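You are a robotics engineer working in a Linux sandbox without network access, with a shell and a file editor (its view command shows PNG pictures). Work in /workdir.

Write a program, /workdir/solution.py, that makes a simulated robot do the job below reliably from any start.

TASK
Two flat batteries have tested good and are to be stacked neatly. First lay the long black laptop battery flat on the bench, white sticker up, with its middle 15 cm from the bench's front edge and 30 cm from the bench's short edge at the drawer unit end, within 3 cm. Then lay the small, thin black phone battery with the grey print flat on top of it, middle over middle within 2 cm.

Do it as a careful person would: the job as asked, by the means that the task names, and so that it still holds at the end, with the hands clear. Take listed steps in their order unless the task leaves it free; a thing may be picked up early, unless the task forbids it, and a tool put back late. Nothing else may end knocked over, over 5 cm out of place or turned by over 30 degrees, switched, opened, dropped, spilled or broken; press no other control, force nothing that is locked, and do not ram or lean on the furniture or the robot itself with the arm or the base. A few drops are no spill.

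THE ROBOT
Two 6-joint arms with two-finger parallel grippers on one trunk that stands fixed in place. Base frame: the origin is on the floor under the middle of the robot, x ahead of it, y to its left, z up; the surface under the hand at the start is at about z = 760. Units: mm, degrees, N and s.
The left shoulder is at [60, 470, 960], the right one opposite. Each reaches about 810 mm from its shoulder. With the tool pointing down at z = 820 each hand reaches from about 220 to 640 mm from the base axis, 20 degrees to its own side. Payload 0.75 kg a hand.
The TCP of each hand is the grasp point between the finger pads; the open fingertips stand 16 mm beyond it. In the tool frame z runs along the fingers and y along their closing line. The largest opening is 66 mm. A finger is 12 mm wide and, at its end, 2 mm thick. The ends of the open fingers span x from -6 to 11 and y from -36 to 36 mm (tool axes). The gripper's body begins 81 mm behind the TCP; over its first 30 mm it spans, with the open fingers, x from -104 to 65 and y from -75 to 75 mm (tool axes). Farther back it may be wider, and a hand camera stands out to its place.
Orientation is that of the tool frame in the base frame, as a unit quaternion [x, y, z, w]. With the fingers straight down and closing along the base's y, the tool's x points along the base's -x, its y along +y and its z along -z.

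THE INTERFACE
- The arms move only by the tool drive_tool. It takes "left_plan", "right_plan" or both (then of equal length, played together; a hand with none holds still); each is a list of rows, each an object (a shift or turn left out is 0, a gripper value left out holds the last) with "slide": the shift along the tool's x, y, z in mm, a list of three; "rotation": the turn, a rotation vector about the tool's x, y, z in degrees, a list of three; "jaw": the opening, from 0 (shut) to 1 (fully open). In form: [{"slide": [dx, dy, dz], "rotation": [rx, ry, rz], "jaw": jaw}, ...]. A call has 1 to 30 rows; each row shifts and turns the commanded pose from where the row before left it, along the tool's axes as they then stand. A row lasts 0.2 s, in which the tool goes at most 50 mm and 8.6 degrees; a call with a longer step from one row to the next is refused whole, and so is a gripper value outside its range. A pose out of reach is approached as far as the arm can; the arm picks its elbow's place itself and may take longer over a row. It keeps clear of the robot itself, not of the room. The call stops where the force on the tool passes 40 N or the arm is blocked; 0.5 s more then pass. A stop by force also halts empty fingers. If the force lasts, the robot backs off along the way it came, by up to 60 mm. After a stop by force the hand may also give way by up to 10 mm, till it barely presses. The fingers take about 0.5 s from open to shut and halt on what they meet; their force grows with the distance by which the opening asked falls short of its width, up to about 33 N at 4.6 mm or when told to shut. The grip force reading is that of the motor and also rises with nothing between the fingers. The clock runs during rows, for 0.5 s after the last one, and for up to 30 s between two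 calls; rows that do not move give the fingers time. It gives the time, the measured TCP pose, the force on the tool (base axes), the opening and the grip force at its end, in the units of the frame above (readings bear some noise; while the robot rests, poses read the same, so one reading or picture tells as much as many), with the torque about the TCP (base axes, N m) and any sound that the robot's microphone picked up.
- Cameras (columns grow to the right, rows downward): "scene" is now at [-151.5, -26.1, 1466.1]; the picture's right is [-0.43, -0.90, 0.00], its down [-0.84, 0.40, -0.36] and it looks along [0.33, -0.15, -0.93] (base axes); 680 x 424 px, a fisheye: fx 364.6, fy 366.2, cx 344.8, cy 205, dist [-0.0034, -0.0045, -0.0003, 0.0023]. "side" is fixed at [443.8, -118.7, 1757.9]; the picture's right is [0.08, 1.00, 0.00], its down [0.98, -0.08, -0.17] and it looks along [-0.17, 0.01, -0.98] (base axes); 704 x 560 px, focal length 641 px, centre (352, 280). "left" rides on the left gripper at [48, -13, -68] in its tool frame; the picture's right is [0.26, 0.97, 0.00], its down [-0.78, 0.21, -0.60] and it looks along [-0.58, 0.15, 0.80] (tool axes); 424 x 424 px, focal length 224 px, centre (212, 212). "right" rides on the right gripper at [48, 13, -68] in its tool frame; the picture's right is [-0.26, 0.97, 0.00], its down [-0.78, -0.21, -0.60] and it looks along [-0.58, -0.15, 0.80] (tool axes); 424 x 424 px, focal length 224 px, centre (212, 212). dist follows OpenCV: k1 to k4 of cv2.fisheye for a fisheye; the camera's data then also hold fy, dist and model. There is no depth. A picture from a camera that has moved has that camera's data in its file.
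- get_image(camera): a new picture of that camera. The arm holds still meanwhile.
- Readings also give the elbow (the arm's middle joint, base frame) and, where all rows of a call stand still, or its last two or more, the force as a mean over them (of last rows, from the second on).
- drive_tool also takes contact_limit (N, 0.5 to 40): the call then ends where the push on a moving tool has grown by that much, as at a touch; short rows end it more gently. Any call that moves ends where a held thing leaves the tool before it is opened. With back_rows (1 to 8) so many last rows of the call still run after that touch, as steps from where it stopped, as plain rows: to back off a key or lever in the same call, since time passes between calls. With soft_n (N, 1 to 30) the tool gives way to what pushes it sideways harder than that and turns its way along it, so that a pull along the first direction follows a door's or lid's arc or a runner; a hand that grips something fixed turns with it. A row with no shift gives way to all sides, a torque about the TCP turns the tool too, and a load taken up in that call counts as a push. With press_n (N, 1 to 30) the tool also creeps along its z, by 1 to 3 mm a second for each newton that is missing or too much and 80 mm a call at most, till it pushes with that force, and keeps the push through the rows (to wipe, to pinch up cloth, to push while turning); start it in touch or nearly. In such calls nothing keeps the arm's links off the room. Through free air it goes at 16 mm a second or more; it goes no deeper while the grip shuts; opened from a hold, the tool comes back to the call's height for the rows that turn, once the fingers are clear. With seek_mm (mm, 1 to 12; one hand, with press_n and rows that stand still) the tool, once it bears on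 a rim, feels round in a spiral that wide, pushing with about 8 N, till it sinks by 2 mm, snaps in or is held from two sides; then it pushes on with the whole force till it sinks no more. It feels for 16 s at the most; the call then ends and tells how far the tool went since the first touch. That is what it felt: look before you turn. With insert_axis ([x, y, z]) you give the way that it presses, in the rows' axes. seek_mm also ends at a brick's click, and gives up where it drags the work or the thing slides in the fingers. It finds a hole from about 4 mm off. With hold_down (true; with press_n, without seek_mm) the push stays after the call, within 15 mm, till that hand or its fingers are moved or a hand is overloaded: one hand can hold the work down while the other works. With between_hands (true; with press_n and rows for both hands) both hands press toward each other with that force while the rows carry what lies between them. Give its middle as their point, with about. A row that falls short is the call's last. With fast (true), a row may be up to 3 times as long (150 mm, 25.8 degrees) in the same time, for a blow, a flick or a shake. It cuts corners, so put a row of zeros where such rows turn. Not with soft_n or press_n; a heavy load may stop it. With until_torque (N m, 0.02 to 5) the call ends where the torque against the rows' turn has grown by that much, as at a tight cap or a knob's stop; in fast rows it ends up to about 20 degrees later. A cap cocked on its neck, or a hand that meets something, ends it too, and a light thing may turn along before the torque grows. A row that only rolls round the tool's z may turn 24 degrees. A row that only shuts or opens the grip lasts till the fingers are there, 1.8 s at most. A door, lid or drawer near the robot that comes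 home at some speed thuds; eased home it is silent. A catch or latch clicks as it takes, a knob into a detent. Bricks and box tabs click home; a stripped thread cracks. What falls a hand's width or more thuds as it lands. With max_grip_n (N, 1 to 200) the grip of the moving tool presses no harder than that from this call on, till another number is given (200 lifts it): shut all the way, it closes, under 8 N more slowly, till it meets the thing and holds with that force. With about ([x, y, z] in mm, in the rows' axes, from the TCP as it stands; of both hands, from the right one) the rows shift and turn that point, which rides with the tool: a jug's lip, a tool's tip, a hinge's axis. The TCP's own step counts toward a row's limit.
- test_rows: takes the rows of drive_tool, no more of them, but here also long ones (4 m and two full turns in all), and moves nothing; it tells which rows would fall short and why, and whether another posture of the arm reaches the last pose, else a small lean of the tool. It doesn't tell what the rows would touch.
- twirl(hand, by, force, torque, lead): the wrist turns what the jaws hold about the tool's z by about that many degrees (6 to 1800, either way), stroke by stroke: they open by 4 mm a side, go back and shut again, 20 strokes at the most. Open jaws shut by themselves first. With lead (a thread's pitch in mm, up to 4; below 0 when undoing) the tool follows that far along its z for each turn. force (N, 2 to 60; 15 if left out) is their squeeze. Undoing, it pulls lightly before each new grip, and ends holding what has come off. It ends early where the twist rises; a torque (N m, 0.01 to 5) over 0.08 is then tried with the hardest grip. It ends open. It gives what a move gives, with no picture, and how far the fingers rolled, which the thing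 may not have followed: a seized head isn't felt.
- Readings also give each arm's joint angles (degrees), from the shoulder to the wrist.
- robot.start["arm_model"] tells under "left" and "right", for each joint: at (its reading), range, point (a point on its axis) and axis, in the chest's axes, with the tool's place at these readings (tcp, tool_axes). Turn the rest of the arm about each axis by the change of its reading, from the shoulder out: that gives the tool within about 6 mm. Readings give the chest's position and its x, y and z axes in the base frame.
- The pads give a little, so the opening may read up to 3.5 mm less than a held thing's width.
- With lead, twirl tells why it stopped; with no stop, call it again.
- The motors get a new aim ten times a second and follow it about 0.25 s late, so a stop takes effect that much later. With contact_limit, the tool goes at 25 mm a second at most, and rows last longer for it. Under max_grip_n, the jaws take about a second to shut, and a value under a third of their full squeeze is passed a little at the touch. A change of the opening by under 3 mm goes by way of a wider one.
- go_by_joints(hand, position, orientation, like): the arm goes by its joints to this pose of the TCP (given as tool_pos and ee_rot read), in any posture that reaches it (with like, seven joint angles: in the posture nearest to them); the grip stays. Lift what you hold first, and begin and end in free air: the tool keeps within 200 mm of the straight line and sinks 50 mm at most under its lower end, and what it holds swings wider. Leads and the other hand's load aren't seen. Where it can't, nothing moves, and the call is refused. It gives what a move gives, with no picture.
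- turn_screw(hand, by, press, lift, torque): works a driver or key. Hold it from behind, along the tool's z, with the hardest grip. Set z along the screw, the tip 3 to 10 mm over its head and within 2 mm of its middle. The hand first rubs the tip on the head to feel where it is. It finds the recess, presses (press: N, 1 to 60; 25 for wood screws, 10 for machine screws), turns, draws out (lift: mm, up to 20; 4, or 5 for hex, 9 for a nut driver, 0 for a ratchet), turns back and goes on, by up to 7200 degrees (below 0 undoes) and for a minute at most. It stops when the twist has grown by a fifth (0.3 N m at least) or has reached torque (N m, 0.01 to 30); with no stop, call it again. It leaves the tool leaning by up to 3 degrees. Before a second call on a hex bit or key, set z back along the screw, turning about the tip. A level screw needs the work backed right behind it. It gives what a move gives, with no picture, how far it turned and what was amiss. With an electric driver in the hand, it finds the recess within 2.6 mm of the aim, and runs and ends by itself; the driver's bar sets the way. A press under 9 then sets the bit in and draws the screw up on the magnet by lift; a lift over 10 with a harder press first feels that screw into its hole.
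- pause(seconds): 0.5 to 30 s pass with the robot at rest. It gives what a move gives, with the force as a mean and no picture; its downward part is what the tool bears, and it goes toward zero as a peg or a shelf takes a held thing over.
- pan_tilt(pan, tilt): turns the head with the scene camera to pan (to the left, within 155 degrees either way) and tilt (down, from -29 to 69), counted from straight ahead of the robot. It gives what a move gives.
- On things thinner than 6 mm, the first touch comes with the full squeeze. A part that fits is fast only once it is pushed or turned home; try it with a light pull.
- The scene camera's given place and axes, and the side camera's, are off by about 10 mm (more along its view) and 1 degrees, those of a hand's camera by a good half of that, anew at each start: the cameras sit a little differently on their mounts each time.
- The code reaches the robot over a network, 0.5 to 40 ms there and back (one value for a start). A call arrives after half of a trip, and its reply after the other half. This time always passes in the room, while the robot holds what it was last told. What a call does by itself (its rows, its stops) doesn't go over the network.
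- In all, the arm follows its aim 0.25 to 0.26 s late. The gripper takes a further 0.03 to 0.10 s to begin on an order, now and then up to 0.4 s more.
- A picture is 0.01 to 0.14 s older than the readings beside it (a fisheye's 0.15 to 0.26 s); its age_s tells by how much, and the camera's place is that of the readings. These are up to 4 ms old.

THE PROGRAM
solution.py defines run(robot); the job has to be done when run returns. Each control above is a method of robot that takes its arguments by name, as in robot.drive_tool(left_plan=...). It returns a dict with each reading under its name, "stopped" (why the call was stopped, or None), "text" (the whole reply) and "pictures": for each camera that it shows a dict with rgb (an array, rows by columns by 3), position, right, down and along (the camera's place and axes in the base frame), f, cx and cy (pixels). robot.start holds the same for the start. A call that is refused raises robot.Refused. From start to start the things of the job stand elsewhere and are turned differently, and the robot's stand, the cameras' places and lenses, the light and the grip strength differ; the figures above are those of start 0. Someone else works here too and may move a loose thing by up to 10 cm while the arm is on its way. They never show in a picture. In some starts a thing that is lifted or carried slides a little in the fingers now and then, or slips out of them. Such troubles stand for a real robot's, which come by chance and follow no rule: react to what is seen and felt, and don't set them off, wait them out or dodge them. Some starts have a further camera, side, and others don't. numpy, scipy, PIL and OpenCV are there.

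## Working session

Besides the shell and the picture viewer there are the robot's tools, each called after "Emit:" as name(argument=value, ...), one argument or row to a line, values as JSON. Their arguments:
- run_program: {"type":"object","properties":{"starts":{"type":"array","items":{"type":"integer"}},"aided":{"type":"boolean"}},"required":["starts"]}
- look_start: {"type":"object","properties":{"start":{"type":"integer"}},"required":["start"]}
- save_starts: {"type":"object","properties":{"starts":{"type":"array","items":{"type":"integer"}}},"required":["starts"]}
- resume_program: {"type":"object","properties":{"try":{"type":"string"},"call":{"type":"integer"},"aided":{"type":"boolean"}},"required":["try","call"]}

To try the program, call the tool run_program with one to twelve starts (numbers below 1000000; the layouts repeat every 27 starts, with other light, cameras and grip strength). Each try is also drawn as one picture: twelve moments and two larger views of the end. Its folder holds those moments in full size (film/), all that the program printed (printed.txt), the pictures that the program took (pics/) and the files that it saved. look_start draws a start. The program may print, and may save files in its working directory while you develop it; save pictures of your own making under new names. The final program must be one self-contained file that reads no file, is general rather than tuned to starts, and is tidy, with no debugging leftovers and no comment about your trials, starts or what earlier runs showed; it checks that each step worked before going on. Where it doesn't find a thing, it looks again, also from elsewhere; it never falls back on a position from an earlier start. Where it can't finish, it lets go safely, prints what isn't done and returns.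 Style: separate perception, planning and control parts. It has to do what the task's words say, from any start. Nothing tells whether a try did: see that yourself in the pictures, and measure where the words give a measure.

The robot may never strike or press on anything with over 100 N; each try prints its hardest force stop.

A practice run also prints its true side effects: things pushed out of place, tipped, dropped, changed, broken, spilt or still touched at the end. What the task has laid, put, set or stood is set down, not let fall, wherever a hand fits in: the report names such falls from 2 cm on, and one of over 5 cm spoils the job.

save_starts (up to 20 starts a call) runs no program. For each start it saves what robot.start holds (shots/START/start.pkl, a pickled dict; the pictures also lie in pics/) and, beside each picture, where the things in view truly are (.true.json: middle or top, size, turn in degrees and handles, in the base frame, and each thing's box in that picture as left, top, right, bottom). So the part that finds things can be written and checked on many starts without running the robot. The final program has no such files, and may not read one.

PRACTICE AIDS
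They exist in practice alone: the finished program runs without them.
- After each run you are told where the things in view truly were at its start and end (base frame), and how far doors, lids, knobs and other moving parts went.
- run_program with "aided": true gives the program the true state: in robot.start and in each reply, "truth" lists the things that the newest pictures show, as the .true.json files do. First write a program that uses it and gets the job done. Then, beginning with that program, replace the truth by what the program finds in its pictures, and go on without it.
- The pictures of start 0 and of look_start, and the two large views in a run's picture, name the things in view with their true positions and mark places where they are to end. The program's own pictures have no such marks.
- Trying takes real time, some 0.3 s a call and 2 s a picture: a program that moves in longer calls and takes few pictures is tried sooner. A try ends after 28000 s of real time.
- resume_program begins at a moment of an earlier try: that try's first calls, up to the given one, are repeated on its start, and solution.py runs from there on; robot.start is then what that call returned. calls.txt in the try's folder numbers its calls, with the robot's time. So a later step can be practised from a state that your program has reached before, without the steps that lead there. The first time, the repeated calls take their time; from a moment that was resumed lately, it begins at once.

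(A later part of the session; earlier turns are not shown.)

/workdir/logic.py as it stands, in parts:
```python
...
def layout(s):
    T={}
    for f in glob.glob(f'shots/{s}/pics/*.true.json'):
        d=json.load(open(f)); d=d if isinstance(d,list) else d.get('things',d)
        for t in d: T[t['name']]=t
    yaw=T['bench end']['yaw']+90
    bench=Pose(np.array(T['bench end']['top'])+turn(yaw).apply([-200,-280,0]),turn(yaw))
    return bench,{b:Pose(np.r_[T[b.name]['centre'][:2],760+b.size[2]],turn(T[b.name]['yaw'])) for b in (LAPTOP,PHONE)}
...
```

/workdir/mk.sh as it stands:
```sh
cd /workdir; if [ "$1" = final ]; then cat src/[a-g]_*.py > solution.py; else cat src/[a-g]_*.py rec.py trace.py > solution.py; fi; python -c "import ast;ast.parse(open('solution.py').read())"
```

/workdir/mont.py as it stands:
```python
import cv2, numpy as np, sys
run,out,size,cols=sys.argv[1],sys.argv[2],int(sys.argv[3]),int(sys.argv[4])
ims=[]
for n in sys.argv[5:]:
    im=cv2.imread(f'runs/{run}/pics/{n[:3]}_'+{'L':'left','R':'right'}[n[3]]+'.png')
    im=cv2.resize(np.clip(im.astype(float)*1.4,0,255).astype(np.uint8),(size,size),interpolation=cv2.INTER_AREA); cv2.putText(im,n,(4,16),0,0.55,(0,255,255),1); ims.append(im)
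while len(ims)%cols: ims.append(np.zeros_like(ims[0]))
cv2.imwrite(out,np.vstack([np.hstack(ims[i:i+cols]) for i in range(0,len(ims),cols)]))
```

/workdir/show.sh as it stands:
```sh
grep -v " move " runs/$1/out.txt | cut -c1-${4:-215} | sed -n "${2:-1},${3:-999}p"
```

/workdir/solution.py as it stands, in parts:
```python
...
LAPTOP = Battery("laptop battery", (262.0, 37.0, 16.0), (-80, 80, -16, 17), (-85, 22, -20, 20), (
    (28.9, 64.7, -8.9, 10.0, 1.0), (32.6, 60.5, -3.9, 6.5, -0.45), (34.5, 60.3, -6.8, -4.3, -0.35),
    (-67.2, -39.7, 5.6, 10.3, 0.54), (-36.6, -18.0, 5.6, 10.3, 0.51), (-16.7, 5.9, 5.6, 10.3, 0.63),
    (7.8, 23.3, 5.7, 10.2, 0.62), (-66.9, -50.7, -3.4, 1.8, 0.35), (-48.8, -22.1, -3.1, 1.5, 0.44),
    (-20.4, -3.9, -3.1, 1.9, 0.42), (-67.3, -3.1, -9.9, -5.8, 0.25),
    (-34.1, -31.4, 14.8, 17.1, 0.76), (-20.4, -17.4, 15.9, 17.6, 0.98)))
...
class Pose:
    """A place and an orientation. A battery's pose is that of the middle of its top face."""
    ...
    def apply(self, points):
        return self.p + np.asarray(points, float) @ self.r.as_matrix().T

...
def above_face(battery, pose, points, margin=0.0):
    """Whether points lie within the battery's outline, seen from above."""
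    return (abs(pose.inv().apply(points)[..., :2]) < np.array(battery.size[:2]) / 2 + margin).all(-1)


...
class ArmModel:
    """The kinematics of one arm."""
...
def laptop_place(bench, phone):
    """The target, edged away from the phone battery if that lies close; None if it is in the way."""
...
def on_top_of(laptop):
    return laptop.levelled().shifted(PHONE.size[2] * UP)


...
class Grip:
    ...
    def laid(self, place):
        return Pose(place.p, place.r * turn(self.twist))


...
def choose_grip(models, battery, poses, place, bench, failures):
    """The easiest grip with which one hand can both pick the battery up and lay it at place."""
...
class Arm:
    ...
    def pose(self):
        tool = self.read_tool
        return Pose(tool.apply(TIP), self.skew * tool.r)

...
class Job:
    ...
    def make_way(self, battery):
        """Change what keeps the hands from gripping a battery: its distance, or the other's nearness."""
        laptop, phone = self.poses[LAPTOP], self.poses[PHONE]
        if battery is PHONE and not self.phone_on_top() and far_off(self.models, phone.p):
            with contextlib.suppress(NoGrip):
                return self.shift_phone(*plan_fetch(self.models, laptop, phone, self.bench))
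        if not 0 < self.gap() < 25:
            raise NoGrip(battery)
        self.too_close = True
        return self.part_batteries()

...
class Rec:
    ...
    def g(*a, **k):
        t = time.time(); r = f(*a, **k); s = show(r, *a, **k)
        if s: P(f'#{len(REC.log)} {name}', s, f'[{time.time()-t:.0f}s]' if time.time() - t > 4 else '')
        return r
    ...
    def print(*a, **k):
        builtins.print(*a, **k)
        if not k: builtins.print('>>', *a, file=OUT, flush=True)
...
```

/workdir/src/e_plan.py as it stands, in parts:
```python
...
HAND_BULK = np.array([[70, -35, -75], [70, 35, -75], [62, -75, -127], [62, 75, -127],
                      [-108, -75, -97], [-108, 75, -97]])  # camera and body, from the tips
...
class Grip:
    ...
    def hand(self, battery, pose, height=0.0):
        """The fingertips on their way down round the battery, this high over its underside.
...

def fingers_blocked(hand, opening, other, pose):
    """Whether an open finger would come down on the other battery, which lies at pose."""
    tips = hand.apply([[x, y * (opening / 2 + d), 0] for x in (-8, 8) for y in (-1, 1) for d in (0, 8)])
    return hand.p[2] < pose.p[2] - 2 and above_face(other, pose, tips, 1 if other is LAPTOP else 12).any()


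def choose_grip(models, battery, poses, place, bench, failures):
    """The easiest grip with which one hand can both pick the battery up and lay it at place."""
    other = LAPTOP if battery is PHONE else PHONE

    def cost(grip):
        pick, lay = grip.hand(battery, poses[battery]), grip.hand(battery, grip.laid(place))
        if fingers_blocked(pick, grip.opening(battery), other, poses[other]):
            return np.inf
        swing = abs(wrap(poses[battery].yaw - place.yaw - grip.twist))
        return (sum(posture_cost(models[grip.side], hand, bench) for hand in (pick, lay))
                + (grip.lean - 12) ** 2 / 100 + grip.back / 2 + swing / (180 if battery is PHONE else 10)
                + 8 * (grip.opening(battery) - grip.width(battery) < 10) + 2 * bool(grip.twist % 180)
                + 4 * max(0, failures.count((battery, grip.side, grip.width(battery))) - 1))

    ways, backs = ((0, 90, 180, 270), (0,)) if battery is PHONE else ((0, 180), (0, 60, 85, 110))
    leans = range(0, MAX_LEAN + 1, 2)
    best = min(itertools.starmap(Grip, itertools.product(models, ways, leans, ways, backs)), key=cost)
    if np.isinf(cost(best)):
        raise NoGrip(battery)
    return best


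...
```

```bash
cd /workdir; sh show.sh 028_start4016 1 200 185 | grep -v uverr | head -130
```

```text
#5 calibrate_mount [ 47.3 -12.4 -66.8] 1.00 
#11 calibrate_mount [ 49.7  14.1 -69. ] 1.00 
#22 measure_scene [([ 195.5 -157.6  760. ] y-46.0 t0.0), {laptop: ([520.8 -55.4 776. ] y-134.5 t0.0), phone : ([640.8  74.7 765. ] y-174.6 t0.0)}] uv [152.5 305.   16. ] T[524.0, -47.0,
#22 plan_fetch Grip(side='left', heading=180, lean=41, twist=0, back=16, slant=0) spare 13 from ([640.8  74.7 765. ] y-174.6 t0.0) to ([583. 114. 765.] y-174.6 t0.0) 
#27 observe phone  ([643.9  87.1 765.4] y-173.0 t0.0) s0.95 tip-top [-75.2 -13.9  99.7] hand [178.2  40.4   0.1] skew [-0.2  0.4 -0. ] T[643.0, 87.0, 762.0] y-173 t0 
#29 observe phone  ([643.8  86.5 765.3] y-172.9 t0.0) s0.97 tip-top [-44.8  -1.   68. ] hand [180.1  40.9  -0.4] skew [-0.3  0.6 -0. ] T[643.0, 87.0, 762.0] y-173 t0 
#31 observe phone  ([643.2  86.3 765.1] y-173.1 t0.0) s0.98 tip-top [-13.4   0.2  35.5] hand [180.1  40.8  -0.1] skew [-0.2  0.6 -0. ] T[643.0, 87.0, 762.0] y-173 t0 
#33 observe phone  ([643.3  86.5 765.3] y-173.0 t0.0) s0.97 tip-top [-16.    0.3  14.6] hand [179.9  40.7   0.3] skew [-0.1  0.7  0. ] T[643.0, 87.0, 762.0] y-173 t0 
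#38 lower_until_touch err [ 1.2 -0.6  8.1] [11s]
#39 observe phone  ([643.3  86.4 765.4] y-173.0 t0.0) s0.97 tip-top [-14.9  -0.6   6.1] hand [180.3  41.1  -0.6] skew [-0.1  0.6  0. ] T[643.0, 87.0, 762.0] y-173 t0 
#41 lower_until_touch err [ 1.3 -0.4  8.2] [4s]
#42 observe phone  ([643.3  86.5 765.4] y-173.0 t0.0) s0.97 tip-top [-14.8  -0.6   6.3] hand [180.1  41.2  -0.3] skew [-0.2  0.7  0. ] T[643.0, 87.0, 762.0] y-173 t0 
#46 lower_until_touch err [ 0.9 -0.3  8.3] [8s]
#47 observe phone  ([643.3  86.5 765.5] y-173.1 t0.0) s0.97 tip-top [-15.2  -0.2   6.4] hand [180.5  41.2  -0.2] skew [-0.1  0.6  0. ] T[643.0, 87.0, 762.0] y-173 t0 
#51 lower_until_touch err [ 0.9 -0.2  8.3] [10s]
#52 observe phone  ([643.3  86.6 765.4] y-173.0 t0.0) s0.97 tip-top [-15.1  -0.3   6.4] hand [180.1  41.3  -0.1] skew [-0.1  0.7  0. ] T[643.0, 87.0, 762.0] y-173 t0 
#55 lower_until_touch err [ 0.4 -0.1  8.1] [7s]
#56 observe phone  ([643.4  86.3 765.2] y-173.1 t0.0) s0.97 tip-top [-15.6   0.1   6.4] hand [180.   41.3   0. ] skew [-0.1  0.7  0. ] T[643.0, 87.0, 762.0] y-173 t0 
#61 lower_until_touch err [0.  0.2 8.3] [9s]
#62 observe phone  ([643.3  86.4 765.1] y-173.1 t0.0) s0.97 tip-top [-15.9   0.    6.5] hand [179.5  40.4   0.4] skew [-0.1  0.6  0. ] T[643.0, 87.0, 762.0] y-173 t0 
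#67 lower_until_touch err [-0.6  0.5  8.2] [10s]
#68 observe phone  ([643.1  86.6 765.2] y-173.0 t0.0) s0.97 tip-top [-16.4   0.3   6.4] hand [180.   41.    0.1] skew [-0.1  0.7  0. ] T[643.0, 87.0, 762.0] y-173 t0 
#73 lower_until_touch err [-0.9  0.3  8.5] [9s]
#74 observe phone  ([643.3  86.4 765.4] y-173.0 t0.0) s0.97 tip-top [-17.    0.6   6.4] hand [179.9  40.5   0.2] skew [-0.1  0.7  0. ] T[643.0, 87.0, 762.0] y-173 t0 
#78 lower_until_touch err [-0.5 -0.1  8. ] [8s]
#79 observe phone  ([643.3  86.5 765.2] y-173.0 t0.0) s0.97 tip-top [-16.5  -0.2   6.4] hand [180.   41.3   0.1] skew [-0.2  0.7  0. ] T[643.0, 87.0, 762.0] y-173 t0 
#82 lower_until_touch err [-0.4 -0.3  7.9] [6s]
#83 observe phone  ([643.2  86.5 765.1] y-173.1 t0.0) s0.97 tip-top [-16.4  -0.3   6.1] hand [180.   40.9  -0.2] skew [-0.1  0.6  0. ] T[643.0, 87.0, 762.0] y-173 t0 
#88 lower_until_touch err [-0.2 -0.4  8.2] [11s]
#89 observe phone  ([643.3  86.5 765.2] y-173.1 t0.0) s0.97 tip-top [-16.3  -0.4   6.2] hand [179.9  40.8  -0. ] skew [-0.1  0.7  0. ] T[643.0, 87.0, 762.0] y-173 t0 
#92 lower_until_touch err [-0.3 -0.5  8.1] [6s]
#93 observe phone  ([643.2  86.5 765.2] y-173.1 t0.0) s0.97 tip-top [-16.3  -0.5   6.2] hand [179.9  40.9  -0. ] skew [-0.1  0.7  0. ] T[643.0, 87.0, 762.0] y-173 t0 
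#96 lower_until_touch err [-0.1 -0.6  8. ] [6s]
#97 observe phone  ([643.2  86.5 765.2] y-173.0 t0.0) s0.97 tip-top [-16.1  -0.6   6.2] hand [179.9  40.9   0. ] skew [-0.1  0.6  0. ] T[643.0, 87.0, 762.0] y-173 t0 
#101 lower_until_touch err [ 0.3 -1.1  8.4] [7s]
#102 observe phone  ([643.3  86.2 765.5] y-172.9 t0.0) s0.97 tip-top [-15.9  -0.8   6.3] hand [180.1  41.7  -0.1] skew [-0.1  0.6  0. ] T[643.0, 87.0, 762.0] y-173 t0 
#105 lower_until_touch err [ 0.  -0.5  7.3] [7s]
#108 set_jaws l 66.0 -> 66.0 at [627.1  81.8 821. ] 
>> Setback: the fingers did not get round the phone battery.
#118 measure_scene [([ 197.8 -156.5  760. ] y-46.0 t0.0), {laptop: ([517.8 -56.  776. ] y-133.0 t0.0), phone : ([642.6  74.3 765. ] y-174.5 t0.0)}] uv [150. 300.  16.] T[520.0, -47.0, 7
#118 plan_fetch Grip(side='left', heading=180, lean=38, twist=0, back=16, slant=-10) spare 21 from ([642.6  74.3 765. ] y-174.5 t0.0) to ([584.7 113.6 765. ] y175.5 t0.0) 
#123 observe phone  ([643.6  87.2 764.9] y-173.0 t0.0) s0.95 tip-top [-63.  -24.2 100.1] hand [168.6  37.5   0. ] skew [-0.1  0.3 -0. ] T[643.0, 87.0, 762.0] y-173 t0 
#125 observe phone  ([643.3  86.8 764.5] y-173.0 t0.0) s0.96 tip-top [-40.6  -6.2  65.6] hand [169.6  37.9   0. ] skew [-0.3  0.5 -0. ] T[643.0, 87.0, 762.0] y-173 t0 
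#127 observe phone  ([643.   86.5 764.7] y-173.1 t0.0) s0.98 tip-top [-14.6  -3.5  36. ] hand [170.1  37.9  -0.4] skew [-0.2  0.5 -0. ] T[643.0, 87.0, 762.0] y-173 t0 
#131 observe phone  ([643.1  86.5 764.5] y-173.1 t0.0) s0.97 tip-top [-16.7  -2.5  12. ] hand [170.1  37.5   0.3] skew [-0.1  0.6  0. ] T[643.0, 87.0, 762.0] y-173 t0 
#135 lower_until_touch err [ 1.1 -1.3  8.9] [9s]
#136 observe phone  ([643.4  86.3 764.6] y-173.1 t0.0) s0.97 tip-top [-15.   -3.9   6.8] hand [169.9  38.4  -0.1] skew [-0.1  0.7  0. ] T[643.0, 87.0, 762.0] y-173 t0 
#139 lower_until_touch err [ 0.9 -1.3  8.4] [7s]
#140 observe phone  ([643.3  86.4 764.5] y-173.0 t0.0) s0.97 tip-top [-14.7  -4.1   6.4] hand [170.2  38.1  -0.6] skew [-0.2  0.6 -0. ] T[643.0, 87.0, 762.0] y-173 t0 
#143 lower_until_touch err [ 1.6 -1.2  8.1] [7s]
#144 observe phone  ([643.4  86.5 764.3] y-172.9 t0.0) s0.97 tip-top [-14.1  -4.    6.2] hand [170.   38.6  -0.5] skew [-0.1  0.6  0. ] T[643.0, 87.0, 762.0] y-173 t0 
#148 lower_until_touch err [0.1 0.1 8.8] [8s]
#149 observe phone  ([643.3  86.6 764.7] y-173.1 t0.0) s0.97 tip-top [-15.5  -2.7   6.4] hand [170.1  38.    0.1] skew [-0.1  0.6  0. ] T[643.0, 87.0, 762.0] y-173 t0 
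#154 lower_until_touch err [0.1 0.1 8.3] [11s]
#155 observe phone  ([643.2  86.6 764.7] y-173.1 t0.0) s0.97 tip-top [-15.6  -2.6   6.3] hand [170.1  37.8   0. ] skew [-0.1  0.6  0. ] T[643.0, 87.0, 762.0] y-173 t0 
#159 lower_until_touch err [-0.1  0.5  8.4] [9s]
#160 observe phone  ([643.4  86.4 764.8] y-173.1 t0.0) s0.97 tip-top [-16.   -2.3   6.3] hand [169.8  38.1  -0.1] skew [-0.1  0.7  0. ] T[643.0, 87.0, 762.0] y-173 t0 
#165 lower_until_touch err [-0.1  0.5  8.5] [11s]
#166 observe phone  ([643.5  86.4 764.7] y-173.0 t0.0) s0.97 tip-top [-15.9  -2.3   6.5] hand [169.8  37.9   0.4] skew [-0.1  0.6  0. ] T[643.0, 87.0, 762.0] y-173 t0 
#170 lower_until_touch err [-0.1  0.2  8.1] [8s]
#171 observe phone  ([643.5  86.3 764.7] y-173.1 t0.0) s0.97 tip-top [-15.9  -2.5   6.1] hand [169.9  37.8  -0. ] skew [-0.1  0.6  0. ] T[643.0, 87.0, 762.0] y-173 t0 
#174 lower_until_touch err [0.1 0.1 8.4] [6s]
#175 observe phone  ([643.4  86.3 764.7] y-173.1 t0.0) s0.97 tip-top [-15.6  -2.6   6.3] hand [169.9  38.1   0.2] skew [-0.   0.7  0. ] T[643.0, 87.0, 762.0] y-173 t0 
#179 lower_until_touch err [0.3 0.1 8.3] [9s]
#180 observe phone  ([643.4  86.4 764.8] y-173.0 t0.0) s0.97 tip-top [-15.5  -2.7   6.3] hand [170.   38.1   0.2] skew [-0.1  0.6  0. ] T[643.0, 87.0, 762.0] y-173 t0 
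#183 lower_until_touch err [ 0.4 -0.1  8. ] [8s]
#184 observe phone  ([643.4  86.4 764.7] y-173.1 t0.0) s0.97 tip-top [-15.3  -2.9   6. ] hand [170.   38.2  -0.1] skew [-0.1  0.6  0. ] T[643.0, 87.0, 762.0] y-173 t0 
#187 lower_until_touch err [ 0.3 -0.1  8. ] [7s]
#188 observe phone  ([643.4  86.4 764.9] y-173.0 t0.0) s0.97 tip-top [-15.5  -2.8   5.8] hand [170.2  38.   -0.4] skew [-0.1  0.7  0. ] T[643.0, 87.0, 762.0] y-173 t0 
#193 lower_until_touch err [-0.5  0.5  7.7] [9s]
#194 observe phone  ([643.3  86.5 764.8] y-173.0 t0.0) s0.97 tip-top [-16.2  -2.4   5.8] hand [170.1  37.6  -0.3] skew [-0.1  0.6  0. ] T[643.0, 87.0, 762.0] y-173 t0 
#198 lower_until_touch err [-0.2  0.1  8.2] [7s]
#199 observe phone  ([643.3  86.5 764.7] y-173.1 t0.0) s0.97 tip-top [-15.9  -2.7   6.3] hand [169.9  38.    0.3] skew [-0.   0.6  0. ] T[643.0, 87.0, 762.0] y-173 t0 
#203 lower_until_touch err [-0.1  0.2  8.2] [8s]
#206 set_jaws l 66.0 -> 66.0 at [627.   83.5 817.9] 
>> Setback: the fingers did not get round the phone battery.
#216 measure_scene [([ 195.3 -159.3  760. ] y-45.5 t0.0), {laptop: ([512.6 -54.3 776. ] y-131.1 t0.0), phone : ([641.4  74.3 765. ] y-174.4 t0.0)}] uv [147.5 300.   16. ] T[515.0, -45.0
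#216 plan_fetch Grip(side='left', heading=180, lean=38, twist=0, back=16, slant=-10) spare 22 from ([641.4  74.3 765. ] y-174.4 t0.0) to ([583.5 113.7 765. ] y175.6 t0.0) 
#221 observe phone  ([643.6  87.5 764.6] y-172.9 t0.0) s0.95 tip-top [-65.4 -26.2  99.3] hand [168.4  37.7   0.1] skew [-0.2  0.2 -0. ] T[643.0, 87.0, 762.0] y-173 t0 
#223 observe phone  ([643.3  86.8 764.4] y-173.0 t0.0) s0.96 tip-top [-39.8  -6.9  66.5] hand [169.8  37.7  -0.5] skew [-0.3  0.3 -0. ] T[643.0, 87.0, 762.0] y-173 t0 
#225 observe phone  ([643.   86.5 764.6] y-173.0 t0.0) s0.98 tip-top [-16.4  -3.1  35.9] hand [170.   38.   -0.2] skew [-0.3  0.5  0. ] T[643.0, 87.0, 762.0] y-173 t0 
#227 observe phone  ([643.1  86.4 764.8] y-173.0 t0.0) s0.97 tip-top [-15.4  -1.4  13.3] hand [170.2  37.8   0.4] skew [-0.1  0.6  0. ] T[643.0, 87.0, 762.0] y-173 t0 
#230 lower_until_touch err [ 1.8 -0.3  6.6] [6s]
#231 observe phone  ([643.3  86.2 764.7] y-173.0 t0.0) s0.97 tip-top [-14.2  -2.8   4.6] hand [170.2  38.3  -0.2] skew [-0.1  0.7  0. ] T[643.0, 87.0, 762.0] y-173 t0 
#233 lower_until_touch err [ 1.6 -0.3  6.2] [5s]
#234 observe phone  ([643.1  86.2 764.7] y-173.1 t0.0) s0.97 tip-top [-14.   -2.8   4.2] hand [170.6  38.6  -0.7] skew [-0.1  0.7  0. ] T[643.0, 87.0, 762.0] y-173 t0 
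#236 lower_until_touch err [ 1.8 -0.3  6.4] [5s]
#237 observe phone  ([643.1  86.2 764.6] y-173.0 t0.0) s0.97 tip-top [-13.9  -3.    4.5] hand [169.6  38.   -0. ] skew [-0.1  0.6  0. ] T[643.0, 87.0, 762.0] y-173 t0 
#239 lower_until_touch err [1.3 0.5 6.6] [5s]
#240 observe phone  ([643.4  86.4 764.7] y-173.1 t0.0) s0.97 tip-top [-14.9  -2.4   4.4] hand [170.3  38.4  -0.2] skew [-0.   0.6  0. ] T[643.0, 87.0, 762.0] y-173 t0 
#242 lower_until_touch err [0.5 0.2 6.6] [6s]
#243 observe phone  ([643.4  86.3 764.8] y-173.1 t0.0) s0.97 tip-top [-15.2  -2.5   4.5] hand [169.9  38.1   0. ] skew [-0.1  0.6  0. ] T[643.0, 87.0, 762.0] y-173 t0 
#246 lower_until_touch err [0.6 0.1 6.4] [6s]
#247 observe phone  ([643.4  86.3 764.7] y-173.1 t0.0) s0.97 tip-top [-15.2  -2.7   4.5] hand [169.8  38.1   0.2] skew [-0.1  0.6  0. ] T[643.0, 87.0, 762.0] y-173 t0 
#250 lower_until_touch err [0.  0.4 6.2] [7s]
#251 observe phone  ([643.3  86.4 764.4] y-173.0 t0.0) s0.97 tip-top [-15.6  -2.4   4.3] hand [170.3  37.7   0.1] skew [-0.   0.7  0. ] T[643.0, 87.0, 762.0] y-173 t0 
#254 lower_until_touch err [0.3 0.2 6.5] [7s]
#255 observe phone  ([643.4  86.4 764.5] y-173.0 t0.0) s0.97 tip-top [-15.5  -2.5   4.4] hand [170.2  38.3   0. ] skew [-0.1  0.7  0. ] T[643.0, 87.0, 762.0] y-173 t0 
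#259 lower_until_touch err [0.  0.  6.2] [9s]
#260 observe phone  ([643.4  86.4 764.4] y-173.0 t0.0) s0.97 tip-top [-15.7  -2.7   4.2] hand [170.   37.9  -0.2] skew [-0.1  0.7  0. ] T[643.0, 87.0, 762.0] y-173 t0 
#263 lower_until_touch err [-0.1 -0.1  6.3] [8s]
#264 observe phone  ([643.3  86.3 764.5] y-173.1 t0.0) s0.97 tip-top [-15.7  -2.8   4.2] hand [169.8  37.8  -0.1] skew [-0.1  0.7  0. ] T[643.0, 87.0, 762.0] y-173 t0 
#266 lower_until_touch err [ 0.4 -0.5  6.8] [5s]
#267 observe phone  ([643.6  86.1 764.8] y-173.1 t0.0) s0.97 tip-top [-15.6  -3.1   4.5] hand [169.8  38.3   0.1] skew [-0.1  0.7  0. ] T[643.0, 87.0, 762.0] y-173 t0 
#272 lower_until_touch err [-0.3  0.1  6.4] [12s]
#273 observe phone  ([643.5  86.3 764.9] y-173.0 t0.0) s0.97 tip-top [-16.   -2.8   4.2] hand [170.2  38.   -0. ] skew [-0.1  0.7  0. ] T[643.0, 87.0, 762.0] y-173 t0 
#275 lower_until_touch err [-0.4 -0.3  6.2] [6s]
#276 observe phone  ([643.5  86.2 764.9] y-173.0 t0.0) s0.97 tip-top [-16.1  -3.    4.2] hand [170.1  37.9  -0.1] skew [-0.1  0.8  0. ] T[643.0, 87.0, 762.0] y-173 t0 
#279 lower_until_touch err [-0.4 -0.3  6.2] [7s]
#280 observe phone  ([643.5  86.1 764.9] y-173.1 t0.0) s0.97 tip-top [-16.1  -3.1   4.1] hand [170.1  37.9  -0.1] skew [-0.   0.6  0. ] T[643.0, 87.0, 762.0] y-173 t0 
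#284 lower_until_touch err [-0.4 -0.4  6.2] [8s]
#287 set_jaws l 66.0 -> 66.0 at [628.9  82.8 819.6] 
>> Setback: the fingers did not get round the phone battery.
#297 measure_scene [([ 196.3 -157.3  760. ] y-46.0 t0.0), {laptop: ([507.5 -54.9 776. ] y-129.4 t0.0), phone : ([643.   74.8 765. ] y-174.4 t0.0)}] uv [142.5 295.   16. ] T[509.0, -46.0
#297 plan_fetch Grip(side='left', heading=180, lean=38, twist=0, back=16, slant=-25) spare 37 from ([643.   74.8 765. ] y-174.4 t0.0) to ([585.1 114.1 765. ] y160.6 t0.0) 
#302 observe phone  ([643.3  87.  764. ] y-173.1 t0.0) s0.95 tip-top [-54.8 -40.4  99.2] hand [153.7  37.9  -0.2] skew [-0.3  0.1 -0. ] T[643.0, 87.0, 762.0] y-173 t0 
#304 observe phone  ([643.3  86.4 763.8] y-173.1 t0.0) s0.96 tip-top [-35.7 -17.9  66.5] hand [154.7  37.4  -0.1] skew [-0.1  0.4  0. ] T[643.0, 87.0, 762.0] y-173 t0 
#306 observe phone  ([642.8  86.2 763.7] y-173.1 t0.0) s0.98 tip-top [-14.3  -6.8  36.2] hand [155.2  38.1  -0.2] skew [-0.4  0.3  0. ] T[643.0, 87.0, 762.0] y-173 t0 
#308 observe phone  ([643.   86.2 763.8] y-173.1 t0.0) s0.97 tip-top [-13.9  -6.7  14.5] hand [155.   38.   -0.2] skew [-0.3  0.5  0. ] T[643.0, 87.0, 762.0] y-173 t0 
#312 lower_until_touch err [ 1.6 -1.2  4. ] [11s]
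#313 observe phone  ([643.1  86.2 763.7] y-173.0 t0.0) s0.96 tip-top [-12.7  -7.4   2. ] hand [155.   38.2  -0.6] skew [-0.3  0.6  0. ] T[643.0, 87.0, 762.0] y-173 t0 
#315 lower_until_touch err [ 0.7 -0.4  3.5] [5s]
#316 observe phone  ([643.1  86.1 763.7] y-173.1 t0.0) s0.96 tip-top [-13.7  -6.8   1.5] hand [155.3  38.   -0.7] skew [-0.2  0.5  0. ] T[643.0, 87.0, 762.0] y-173 t0 
#319 lower_until_touch err [ 0.6 -0.2  4.1] [7s]
#320 observe phone  ([642.9  86.1 763.7] y-173.0 t0.0) s0.96 tip-top [-13.7  -6.6   2. ] hand [155.2  38.4   0.1] skew [-0.3  0.6  0. ] T[643.0, 87.0, 762.0] y-173 t0 
#323 lower_until_touch err [0.1 0.4 3.6] [7s]
#324 observe phone  ([643.2  86.2 763.9] y-172.9 t0.0) s0.96 tip-top [-14.9  -6.5   1.4] hand [155.3  37.7  -0.5] skew [-0.3  0.6  0. ] T[643.0, 87.0, 762.0] y-173 t0 
#325 set_jaws l 0 -> 0.0 at [620.4  77.1 763. ] 
#326 set_jaws l 66.0 -> 65.9 at [621.9  79.  763.6] 
#329 set_jaws l 66.0 -> 66.0 at [622.2  80.6 810.4] 
```

```bash
cd /workdir; ls runs/028_start4016/pics | grep left.png | tr '\n' ' ' | cut -c1-600; grep -n "FINGER\|def hide_fingers" -A6 src/b_view.py | head -80; sh show.sh 028_start4016 131 220 185 | grep -v "uverr\|observe"
```

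```text
128_left.png 132_left.png 134_left.png 159_left.png 161_left.png 163_left.png 166_left.png 172_left.png 175_left.png 180_left.png 186_left.png 190_left.png 196_left.png 203_left.png 209_left.png 214_left.png 218_left.png 225_left.png 229_left.png 233_left.png 238_left.png 262_left.png 264_left.png 266_left.png 270_left.png 276_left.png 280_left.png 284_left.png 289_left.png 295_left.png 301_left.png 307_left.png 312_left.png 316_left.png 321_left.png 326_left.png 330_left.png 336_left.png 341_left.png 365_left.png 367_left.png 369_left.png 371_left.png 375_left.png 378_left.png 381_left.png 38
99:def hide_fingers(view, tool, opening):
100-    for side in (-1, 1):
101-        _, inner, outer = view.project(tool.apply(finger_edges(opening, side)))
102-        view = view.hiding(np.array([*inner, *outer, inner[0] + 8 * (inner[1] - inner[0]),
103-                                     outer[1] + 12 * (outer[0] - outer[1])]))
104-    return view
105-
#325 set_jaws l 0 -> 0.0 at [620.4  77.1 763. ] 
#326 set_jaws l 66.0 -> 65.9 at [621.9  79.  763.6] 
#329 set_jaws l 66.0 -> 66.0 at [622.2  80.6 810.4] 
>> Setback: the fingers did not close on the phone battery.
#339 measure_scene [([ 195.8 -157.   760. ] y-46.0 t0.0), {laptop: ([499.8 -65.  776. ] y-130.1 t0.0), phone : ([656.6  62.4 765. ] y143.2 t0.0)}] uv [145.  282.5  16. ] T[503.0, -56.0,
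#339 choose_grip Grip(side='right', heading=180, lean=16, twist=180, back=0, slant=0.0) spare 64 46 place ([515.8 -56.5 776. ] y44.0 t0.0) 
#357 set_jaws r 0 -> 36.6 at [505.7 -60.1 761.5] [5s]
#363 look_at_load load [ -2.1  -0.  -12.2] [-179.9   14.7    2.5] s0.91 at ([520.1 -52.1 789.1] y-136.3 t3.3) T[520.0, -48.0, 783.0] y-134 t1 
#369 lower_until_touch err [1.1 0.3 0.6] [14s]
#370 set_jaws r 59.0 -> 58.0 at [514.7 -43.8 763.4] 
#373 set_jaws r 66.0 -> 65.6 at [515.6 -43.  811.4] 
#382 measure_scene [([ 197.5 -156.2  760. ] y-46.0 t0.0), {laptop: ([515.7 -57.4 776. ] y-134.8 t0.0), phone : ([654.6  61.8 765. ] y143.3 t0.0)}] uv [150.  297.5  16. ] T[520.0, -48.0,
#382 choose_grip Grip(side='left', heading=180, lean=38, twist=270, back=0, slant=0.0) spare 14 38 place ([515.7 -57.4 781. ] y-134.8 t0.0) 
#389 set_jaws l 65.0 -> 66.0 at [520.7 -52.  813.9] 
#407 lower_until_touch err [ 0.7 -0.9  1.3] [10s]
#409 set_jaws l 0 -> 41.7 at [658.2  71.3 762.2] 
!! stopped in row 3 (left hand): the force on the tool passed its limit at 40 N (the readings are from after the stop); the commanded pose is now the measured one | 
!! stopped in row 5 (left hand): the force on the tool passed its limit at 40 N (the readings are from after the stop); the commanded pose is now the measured one | 
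#423 look_at_load load [ 0.6  0.1 -1.7] [179.9  38.2   0. ] s0.94 at ([517.1 -48.1 794.1] y137.2 t0.4) T[518.0, -48.0, 793.0] y137 t2 
#433 lower_until_touch err [ 0.6 -0.3  0.2] [18s]
#434 set_jaws l 65.0 -> 64.7 at [520.5 -50.7 778.6] 
#437 set_jaws l 66.0 -> 64.7 at [521.3 -52.9 829.7] 
#447 measure_scene [([ 198.8 -157.4  760. ] y-46.0 t0.0), {laptop: ([517.  -58.7 776. ] y-134.6 t0.0), phone : ([519.3 -59.9 781. ] y136.8 t0.0)}] uv [150.  297.5  16. ] T[517.0, -49.0,
>> Done: the laptop battery lies 150 mm from the front edge and 298 mm from the short edge, with the phone battery 3 mm off its middle.
```

```bash
cd /workdir; python mont.py 028_start4016 m1.png 424 3 163L 172L 276L 375L 378L 381L; sed -n 84,98p src/b_view.py; grep -n "^#3[12][0-9] \|^#3[5-9] " runs/028_start4016/out.txt | grep move | cut -c1-140
```

```text
    weight = mask.astype(np.float32)
    return blur(image * weight, sigma) / (blur(weight, sigma) + 1e-3)


# ---- The fingers in their own hand's camera ----

def finger_edges(opening, side):
    """A finger's end, inner and outer edge as the hand's camera sees them, in the tool frame."""
    ends = np.array([[[8.2, 0.0, 16], [-1.3, 0.0, 16]],
                     [[-1.3, 0.0, 16], [-19.1, 5.0, -34]],
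                     [[14.6, 15.3, -14], [8.2, 3.1, 16]]])
    ends[..., 1] = side * (ends[..., 1] + opening / 2)
    return ends


14:#35 move    l at [628.9  83.9 771.8] err [ 1.5 -0.7  4.2] F [5.7, -6.8, 8.0] w 65.8 g 0.1 
15:#36 move    l at [629.1  83.7 771.7] err [ 1.7 -0.9  4.1] F [6.0, -5.4, 8.8] w 65.7 g 0.1 
16:#37 move    l at [628.6  84.  771.5] err [ 1.2 -0.6  4. ] F [-17.4, 18.5, 10.3] w 66.0 g 0.1 
200:#310 move    l at [627.7  85.  766.3] err [ 0.5  0.7 -0.9] F [-9.8, 9.9, 6.0] w 66.0 g 0.0 
201:#311 move    l at [628.1  83.3 766.3] err [ 0.9 -1.   3. ] F [-21.0, 18.2, 7.8] w 65.8 g 0.0 
202:#312 move    l at [628.7  83.1 765.7] err [ 1.6 -1.2  2.4] F [9.5, -7.3, 7.0] w 65.9 g 0.0 
205:#314 move    l at [628.9  83.4 765.5] err [ 1.7 -0.8  2.8] F [2.1, 0.0, 7.9] w 65.9 g 0.2 
206:#315 move    l at [627.9  83.8 765.2] err [ 0.7 -0.4  2.7] F [-0.5, 2.4, 8.6] w 66.0 g 0.0 
209:#317 move    l at [628.3  83.7 766.1] err [ 1.1 -0.5  3.9] F [3.2, -0.1, 9.7] w 66.0 g 0.1 
210:#318 move    l at [628.1  83.7 766. ] err [ 0.9 -0.5  2.9] F [11.8, -7.2, 10.4] w 65.9 g 0.1 
213:#321 move    l at [627.1  84.6 765.2] err [0.1 0.5 2.4] F [-2.9, 4.1, 11.9] w 66.0 g 0.0 
218:#327 move    l at [613.6  89.6 778.5] err [ -8.3  10.5 -30.1] F [14.8, -11.7, -9.1] w 66.0 g 0.1 
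219:#328 move    l at [622.   80.7 809.8] err [0.1 1.7 1.1] F [-1.3, 2.5, -8.3] w 66.0 g 0.0 
```

View /workdir/m1.png

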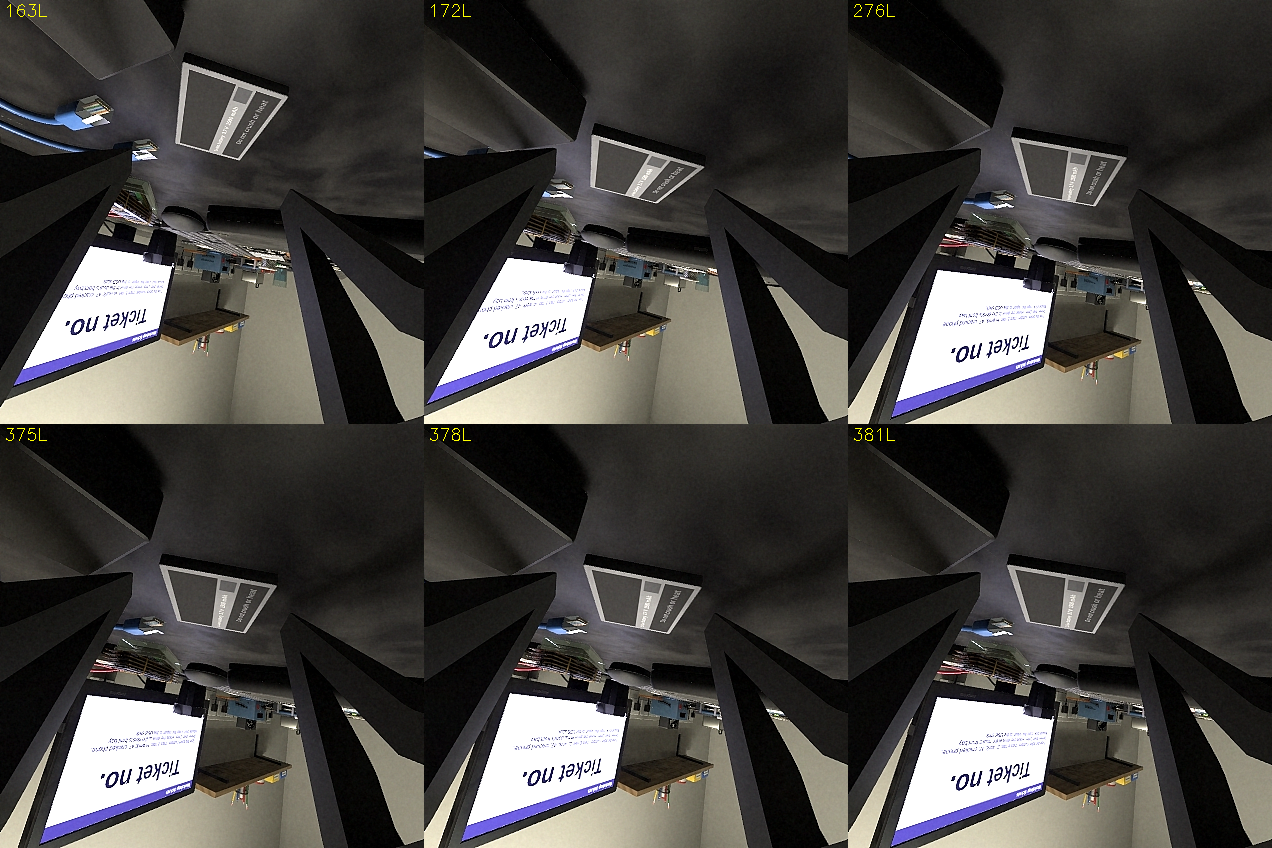

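```bash
cd /workdir; grep -n "^#4[012][0-9] \|^!!" runs/028_start4016/out.txt | cut -c1-130 | sed -n 8,30p; python - <<'E'
p='src/e_plan.py'; s=open(p).read()
old=s[s.index('def fingers_blocked'):s.index('def choose_grip')]
new='''def hand_blocked(hand, opening, other, pose):
    """Whether the open, tapering fingers or the hand would come down on the other battery, lying at pose."""
    fingers = [[x * (8 + 0.2 * up), y * (opening / 2 + outer * (6 + up / 3)), -up]
               for x in (-1, 1) for y in (-1, 1) for outer in (0, 1) for up in range(0, 31, 5)]
    points = hand.apply([*fingers, *HAND_BULK, HAND_BULK[:2].mean(0)])
    return above_face(other, pose, points[points[:, 2] < pose.p[2] - 2.5], 2 if other is LAPTOP else 12).any()


'''
s=s.replace(old,new).replace('fingers_blocked','hand_blocked')
s=s.replace('''    points = hand.apply([*fingers, *HAND_BULK, HAND_BULK[:2].mean(0)])
    return above_face(other, pose, points[points[:, 2] < pose.p[2] - 2.5], 2 if other is LAPTOP else 12).any()
''','''    points = hand.apply([*fingers, *HAND_BULK, HAND_BULK[:2].mean(0)])
    low = points[points[:, 2] < pose.p[2] - 2.5]
    return above_face(other, pose, low, 2 if other is LAPTOP else 12).any()
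''')
open(p,'w').write(s)
E
sh mk.sh final; awk 'length>110{print FILENAME": "FNR": "length}' solution.py; time python logic.py solution 0 1200 | cut -c1-170 > logic_out.txt; head -24 logic_out.txt; grep -c False logic_out.txt; grep False logic_out.txt | awk -F"'phone ': \\\\(\\\\[" '{split($2,a,","); if (a[1]+0<645) print}'
```

```text
278:#407 lower_until_touch err [ 0.7 -0.9  1.3] [10s]
279:#408 observe phone  ([659.1  74.9 763. ] y145.0 t0.0) s0.98 tip-top [ 0.8 -0.6 -0.6] hand [-180.2   38.2   -0. ] skew [-0.6  0
280:#409 set_jaws l 0 -> 41.7 at [658.2  71.3 762.2] 
281:#410 move    l at [652.3  75.5 770.1] err [ -5.8   4.2 -23.9] F [29.2, -18.6, -10.8] w 41.7 g 31.1 
282:!! stopped in row 3 (left hand): the force on the tool passed its limit at 40 N (the readings are from after the stop); the co
283:#411 move    l at [652.3  75.9 770.9] err [ -5.8   4.5 -23.1] F [-23.8, 14.6, 0.6] w 41.7 g 31.1 
284:#412 move    l at [653.9  74.6 772.4] err [ -4.3   3.3 -21.5] F [29.6, -19.0, -8.2] w 41.7 g 31.6 
285:!! stopped in row 5 (left hand): the force on the tool passed its limit at 40 N (the readings are from after the stop); the co
286:#413 move    l at [657.5  71.  790. ] err [-0.6 -0.3 -3.9] F [-12.7, 8.2, 1.3] w 41.7 g 30.7 
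287:#414 move    l at [634.9  59.7 770.5] err [ -2.8   6.  -23.6] F [32.2, -21.6, -8.3] w 41.7 g 31.0 
288:#415 move    l at [634.8  52.8 788.5] err [-3.  -0.9 -5.6] F [8.0, -4.3, -8.7] w 41.7 g 31.4 
289:#416 move    l at [636.5  52.2 795.6] err [-1.2 -1.4  1.4] F [28.7, -20.8, -8.5] w 41.7 g 30.6 
290:#417 move    l at [618.2  35.  795.3] err [ 0.3 -1.2  1.2] F [29.7, -22.7, -7.7] w 41.7 g 31.3 
291:#418 move    l at [598.3  19.4 794.8] err [0.2 0.4 0.6] F [27.1, -23.7, -7.9] w 41.7 g 31.7 
292:#419 move    l at [578.9   2.2 794.3] err [0.6 0.7 0.2] F [26.4, -23.9, -7.1] w 41.7 g 31.0 
293:#420 move    l at [558.1 -16.4 794.1] err [-0.4 -0.5 -0.1] F [24.9, -25.0, -7.4] w 41.7 g 30.9 
294:#421 move    l at [539.4 -32.3 793.3] err [ 0.7  0.9 -0.8] F [11.6, -11.9, -8.0] w 41.7 g 31.0 
295:#422 move    l at [518.1 -49.2 793.1] err [-0.8  1.4 -1. ] F [0.7, 0.0, -7.8] w 41.7 g 31.2 
296:#423 look_at_load load [ 0.6  0.1 -1.7] [179.9  38.2   0. ] s0.94 at ([517.1 -48.1 794.1] y137.2 t0.4) T[518.0, -48.0, 793.0] 
297:#424 move    l at [522.7 -54.2 803.7] err [ 3.3 -3.1  9.9] F [-4.6, 6.9, 2.5] w 41.7 g 31.0 
298:#425 move    l at [518.  -49.8 792.9] err [-1.3  1.3 -1. ] F [6.5, -8.1, 2.1] w 41.7 g 30.9 
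299:#426 move    l at [519.8 -52.  793. ] err [ 0.4 -0.9  7.2] F [-16.5, 20.7, 5.6] w 41.7 g 30.5 
300:#427 move    l at [518.9 -53.3 786.1] err [-0.5 -2.2  0.2] F [-17.4, 21.6, 4.8] w 41.7 g 30.8 
Counter({('phone', True): 378, ('laptop1', True): 200, ('laptop0', True): 199, ('slip', True): 187, ('phone0', True): 187, ('phone', False): 22, ('slip', False): 13, ('ph
513 laptop stack
464 stack
46 part phone  laptop stack
37 phone  laptop stack
27 part laptop stack
21 fetch stack
15 laptop fetch stack
8 part fetch laptop stack
5 laptop part fetch laptop stack
3 part fetch phone  laptop stack
2 fetch laptop stack
2 part laptop part fetch phone  laptop stack
2 part stack
1 fetch part phone  laptop stack
1 part fetch laptop part phone  laptop stack
1 part laptop fetch stack
1 part fetch laptop fetch part phone  laptop stack
1 part laptop part fetch laptop stack
1 fetch fetch stack
1 fetch phone  laptop stack
(7, 25, 'phone', False, [], {'laptop': ([514.0, -53.0], -135), 'phone ': ([697.0, 50.0], -165)}, 51)
(22, 20, 'slip', False, ['part'], {'laptop': ([518.0, -48.0], -135), 'phone ': ([681.0, 21.0], 151)}, 25)
(50, 21, 'phone', False, ['part'], {'laptop': ([522.0, -50.0], -135), 'phone ': ([664.0, 51.0], 15)}, 10)
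49
Counter({('phone', True): 378, ('laptop1', True): 200, ('laptop0', True): 199, ('slip', True): 187, ('phone0', True): 187, ('phone', False): 22, ('slip', False): 13, ('ph
real	3m33.440s
user	7m2.395s
sys	0m0.299s
```

```bash
cd /workdir; ids=$(grep "False, \[" logic_out.txt | sed 's/^(\([0-9]*\),.*/\1/' | tr '\n' ' '); sed 's/if not 0 < self.gap() < 25/if not 0 < self.gap() < 45/' solution.py > sol45.py; python logic.py sol45 $ids | head -5 | cut -c1-200; rm sol45.py
```

```text
Counter({('phone', False): 21, ('slip', False): 13, ('phone0', False): 13, ('phone', True): 1})
1 part part fetch phone  laptop stack
(7, 25, 'phone', False, [], {'laptop': ([514.0, -53.0], -135), 'phone ': ([697.0, 50.0], -165)}, 51)
(22, 20, 'slip', False, ['part'], {'laptop': ([518.0, -48.0], -135), 'phone ': ([681.0, 21.0], 151)}, 25)
(50, 21, 'phone', False, ['part'], {'laptop': ([522.0, -50.0], -135), 'phone ': ([664.0, 51.0], 15)}, 10)
```

```bash
cd /workdir; sed -i 's/if not 0 < self.gap() < 25/if not 0 < self.gap() < 40/' src/g_job.py; sh mk.sh final; cat > t52.py <<'E'
import sys; sys.argv=['x','solution']
import importlib, numpy as np, logic, solution as N, final_v4 as O
for s in range(27):
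    out=[]
    for M in (O,N):
        bench,P=logic.layout(s); cv=lambda p:M.Pose(p.p,p.r)
        bench=cv(bench); P={M.LAPTOP:cv(P[N.LAPTOP]),M.PHONE:cv(P[N.PHONE])}
        models={k:M.ArmModel(logic.START,k) for k in('left','right')}
        pl=M.laptop_place(bench,P[M.PHONE]); g=M.choose_grip(models,M.LAPTOP,P,pl,bench,[]); P[M.LAPTOP]=g.laid(pl)
        h=M.choose_grip(models,M.PHONE,P,M.on_top_of(P[M.LAPTOP]),bench,[]); out.append((str(g),str(h)))
    if out[0]!=out[1]: print(s,out)
print('ok')
E
python t52.py; sh mk.sh; cat resume.py >> solution.py
```

```text
ok
```

Emit:
resume_program(
  try="027_start4016",
  call=105,
  aided=true,
)

```text
start 4016: the program ran to its end; ended at 487 s after 200 calls; force stops 0; side effects: none; picture: runs/029_start4016/film.png
truly, at the start (base frame, mm): laptop battery middle [552.0, -196.0, 768.0], turned -135.0 degrees; bench end top [537.0, -99.0, 760.0], turned -135.0 degrees; phone battery middle [612.0, 143.0, 762.0], turned -178.0 degrees; print key middle [514.0, -429.0, 831.0], slid to -0.0 (shut 0.0, open 2.0); label printer middle [561.0, -436.0, 802.0], turned -135.0 degrees; red test probe middle [675.0, -201.0, 765.0], turned -138.0 degrees; black test probe middle [690.0, -223.0, 765.0], turned -138.0 degrees; computer power button middle [667.0, -434.0, 796.0], slid to -0.0 (shut 0.0, open 2.0); blue patch lead middle [707.0, -38.0, 763.0]; second network plug middle [677.0, 16.0, 765.0], turned -135.0 degrees; black test lead middle [752.0, -203.0, 774.0]
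truly, at the end (base frame, mm): laptop battery middle [515.0, -49.0, 768.0], turned -135.0 degrees; bench end top [537.0, -99.0, 760.0], turned -135.0 degrees; phone battery middle [516.0, -51.0, 778.0], turned 136.0 degrees; print key middle [514.0, -429.0, 831.0], slid to -0.0 (shut 0.0, open 2.0)
truly, parts that move: print key slides from 0 (shut) to 2 (open) mm: -0 at the start, -0 to -0 on the way, -0 at the end; computer power button slides from 0 (shut) to 2 (open) mm: -0 at the start, -0 to -0 on the way, -0 at the end; top drawer slides from 0 (shut) to 400 (open) mm: 0 at the start, 0 to 0 on the way, 0 at the end; meter dial turns from -60 (shut) to 60 (open) degrees: -60 at the start, -60 to -60 on the way, -60 at the end; cable test key slides from 0 (shut) to 2 (open) mm: -0 at the start, -0 to -0 on the way, -0 at the end; second network plug latch slides from 0 (shut) to 1 (open) mm: -0 at the start, -0 to -0 on the way, -0 at the end; mouse main button slides from 0 (shut) to 1 (open) mm: -0 at the start, -0 to -0 on the way, -0 at the end
Done: the laptop battery lies 148 mm from the front edge and 295 mm from the short edge, with the phone battery 2 mm off its middle.
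```

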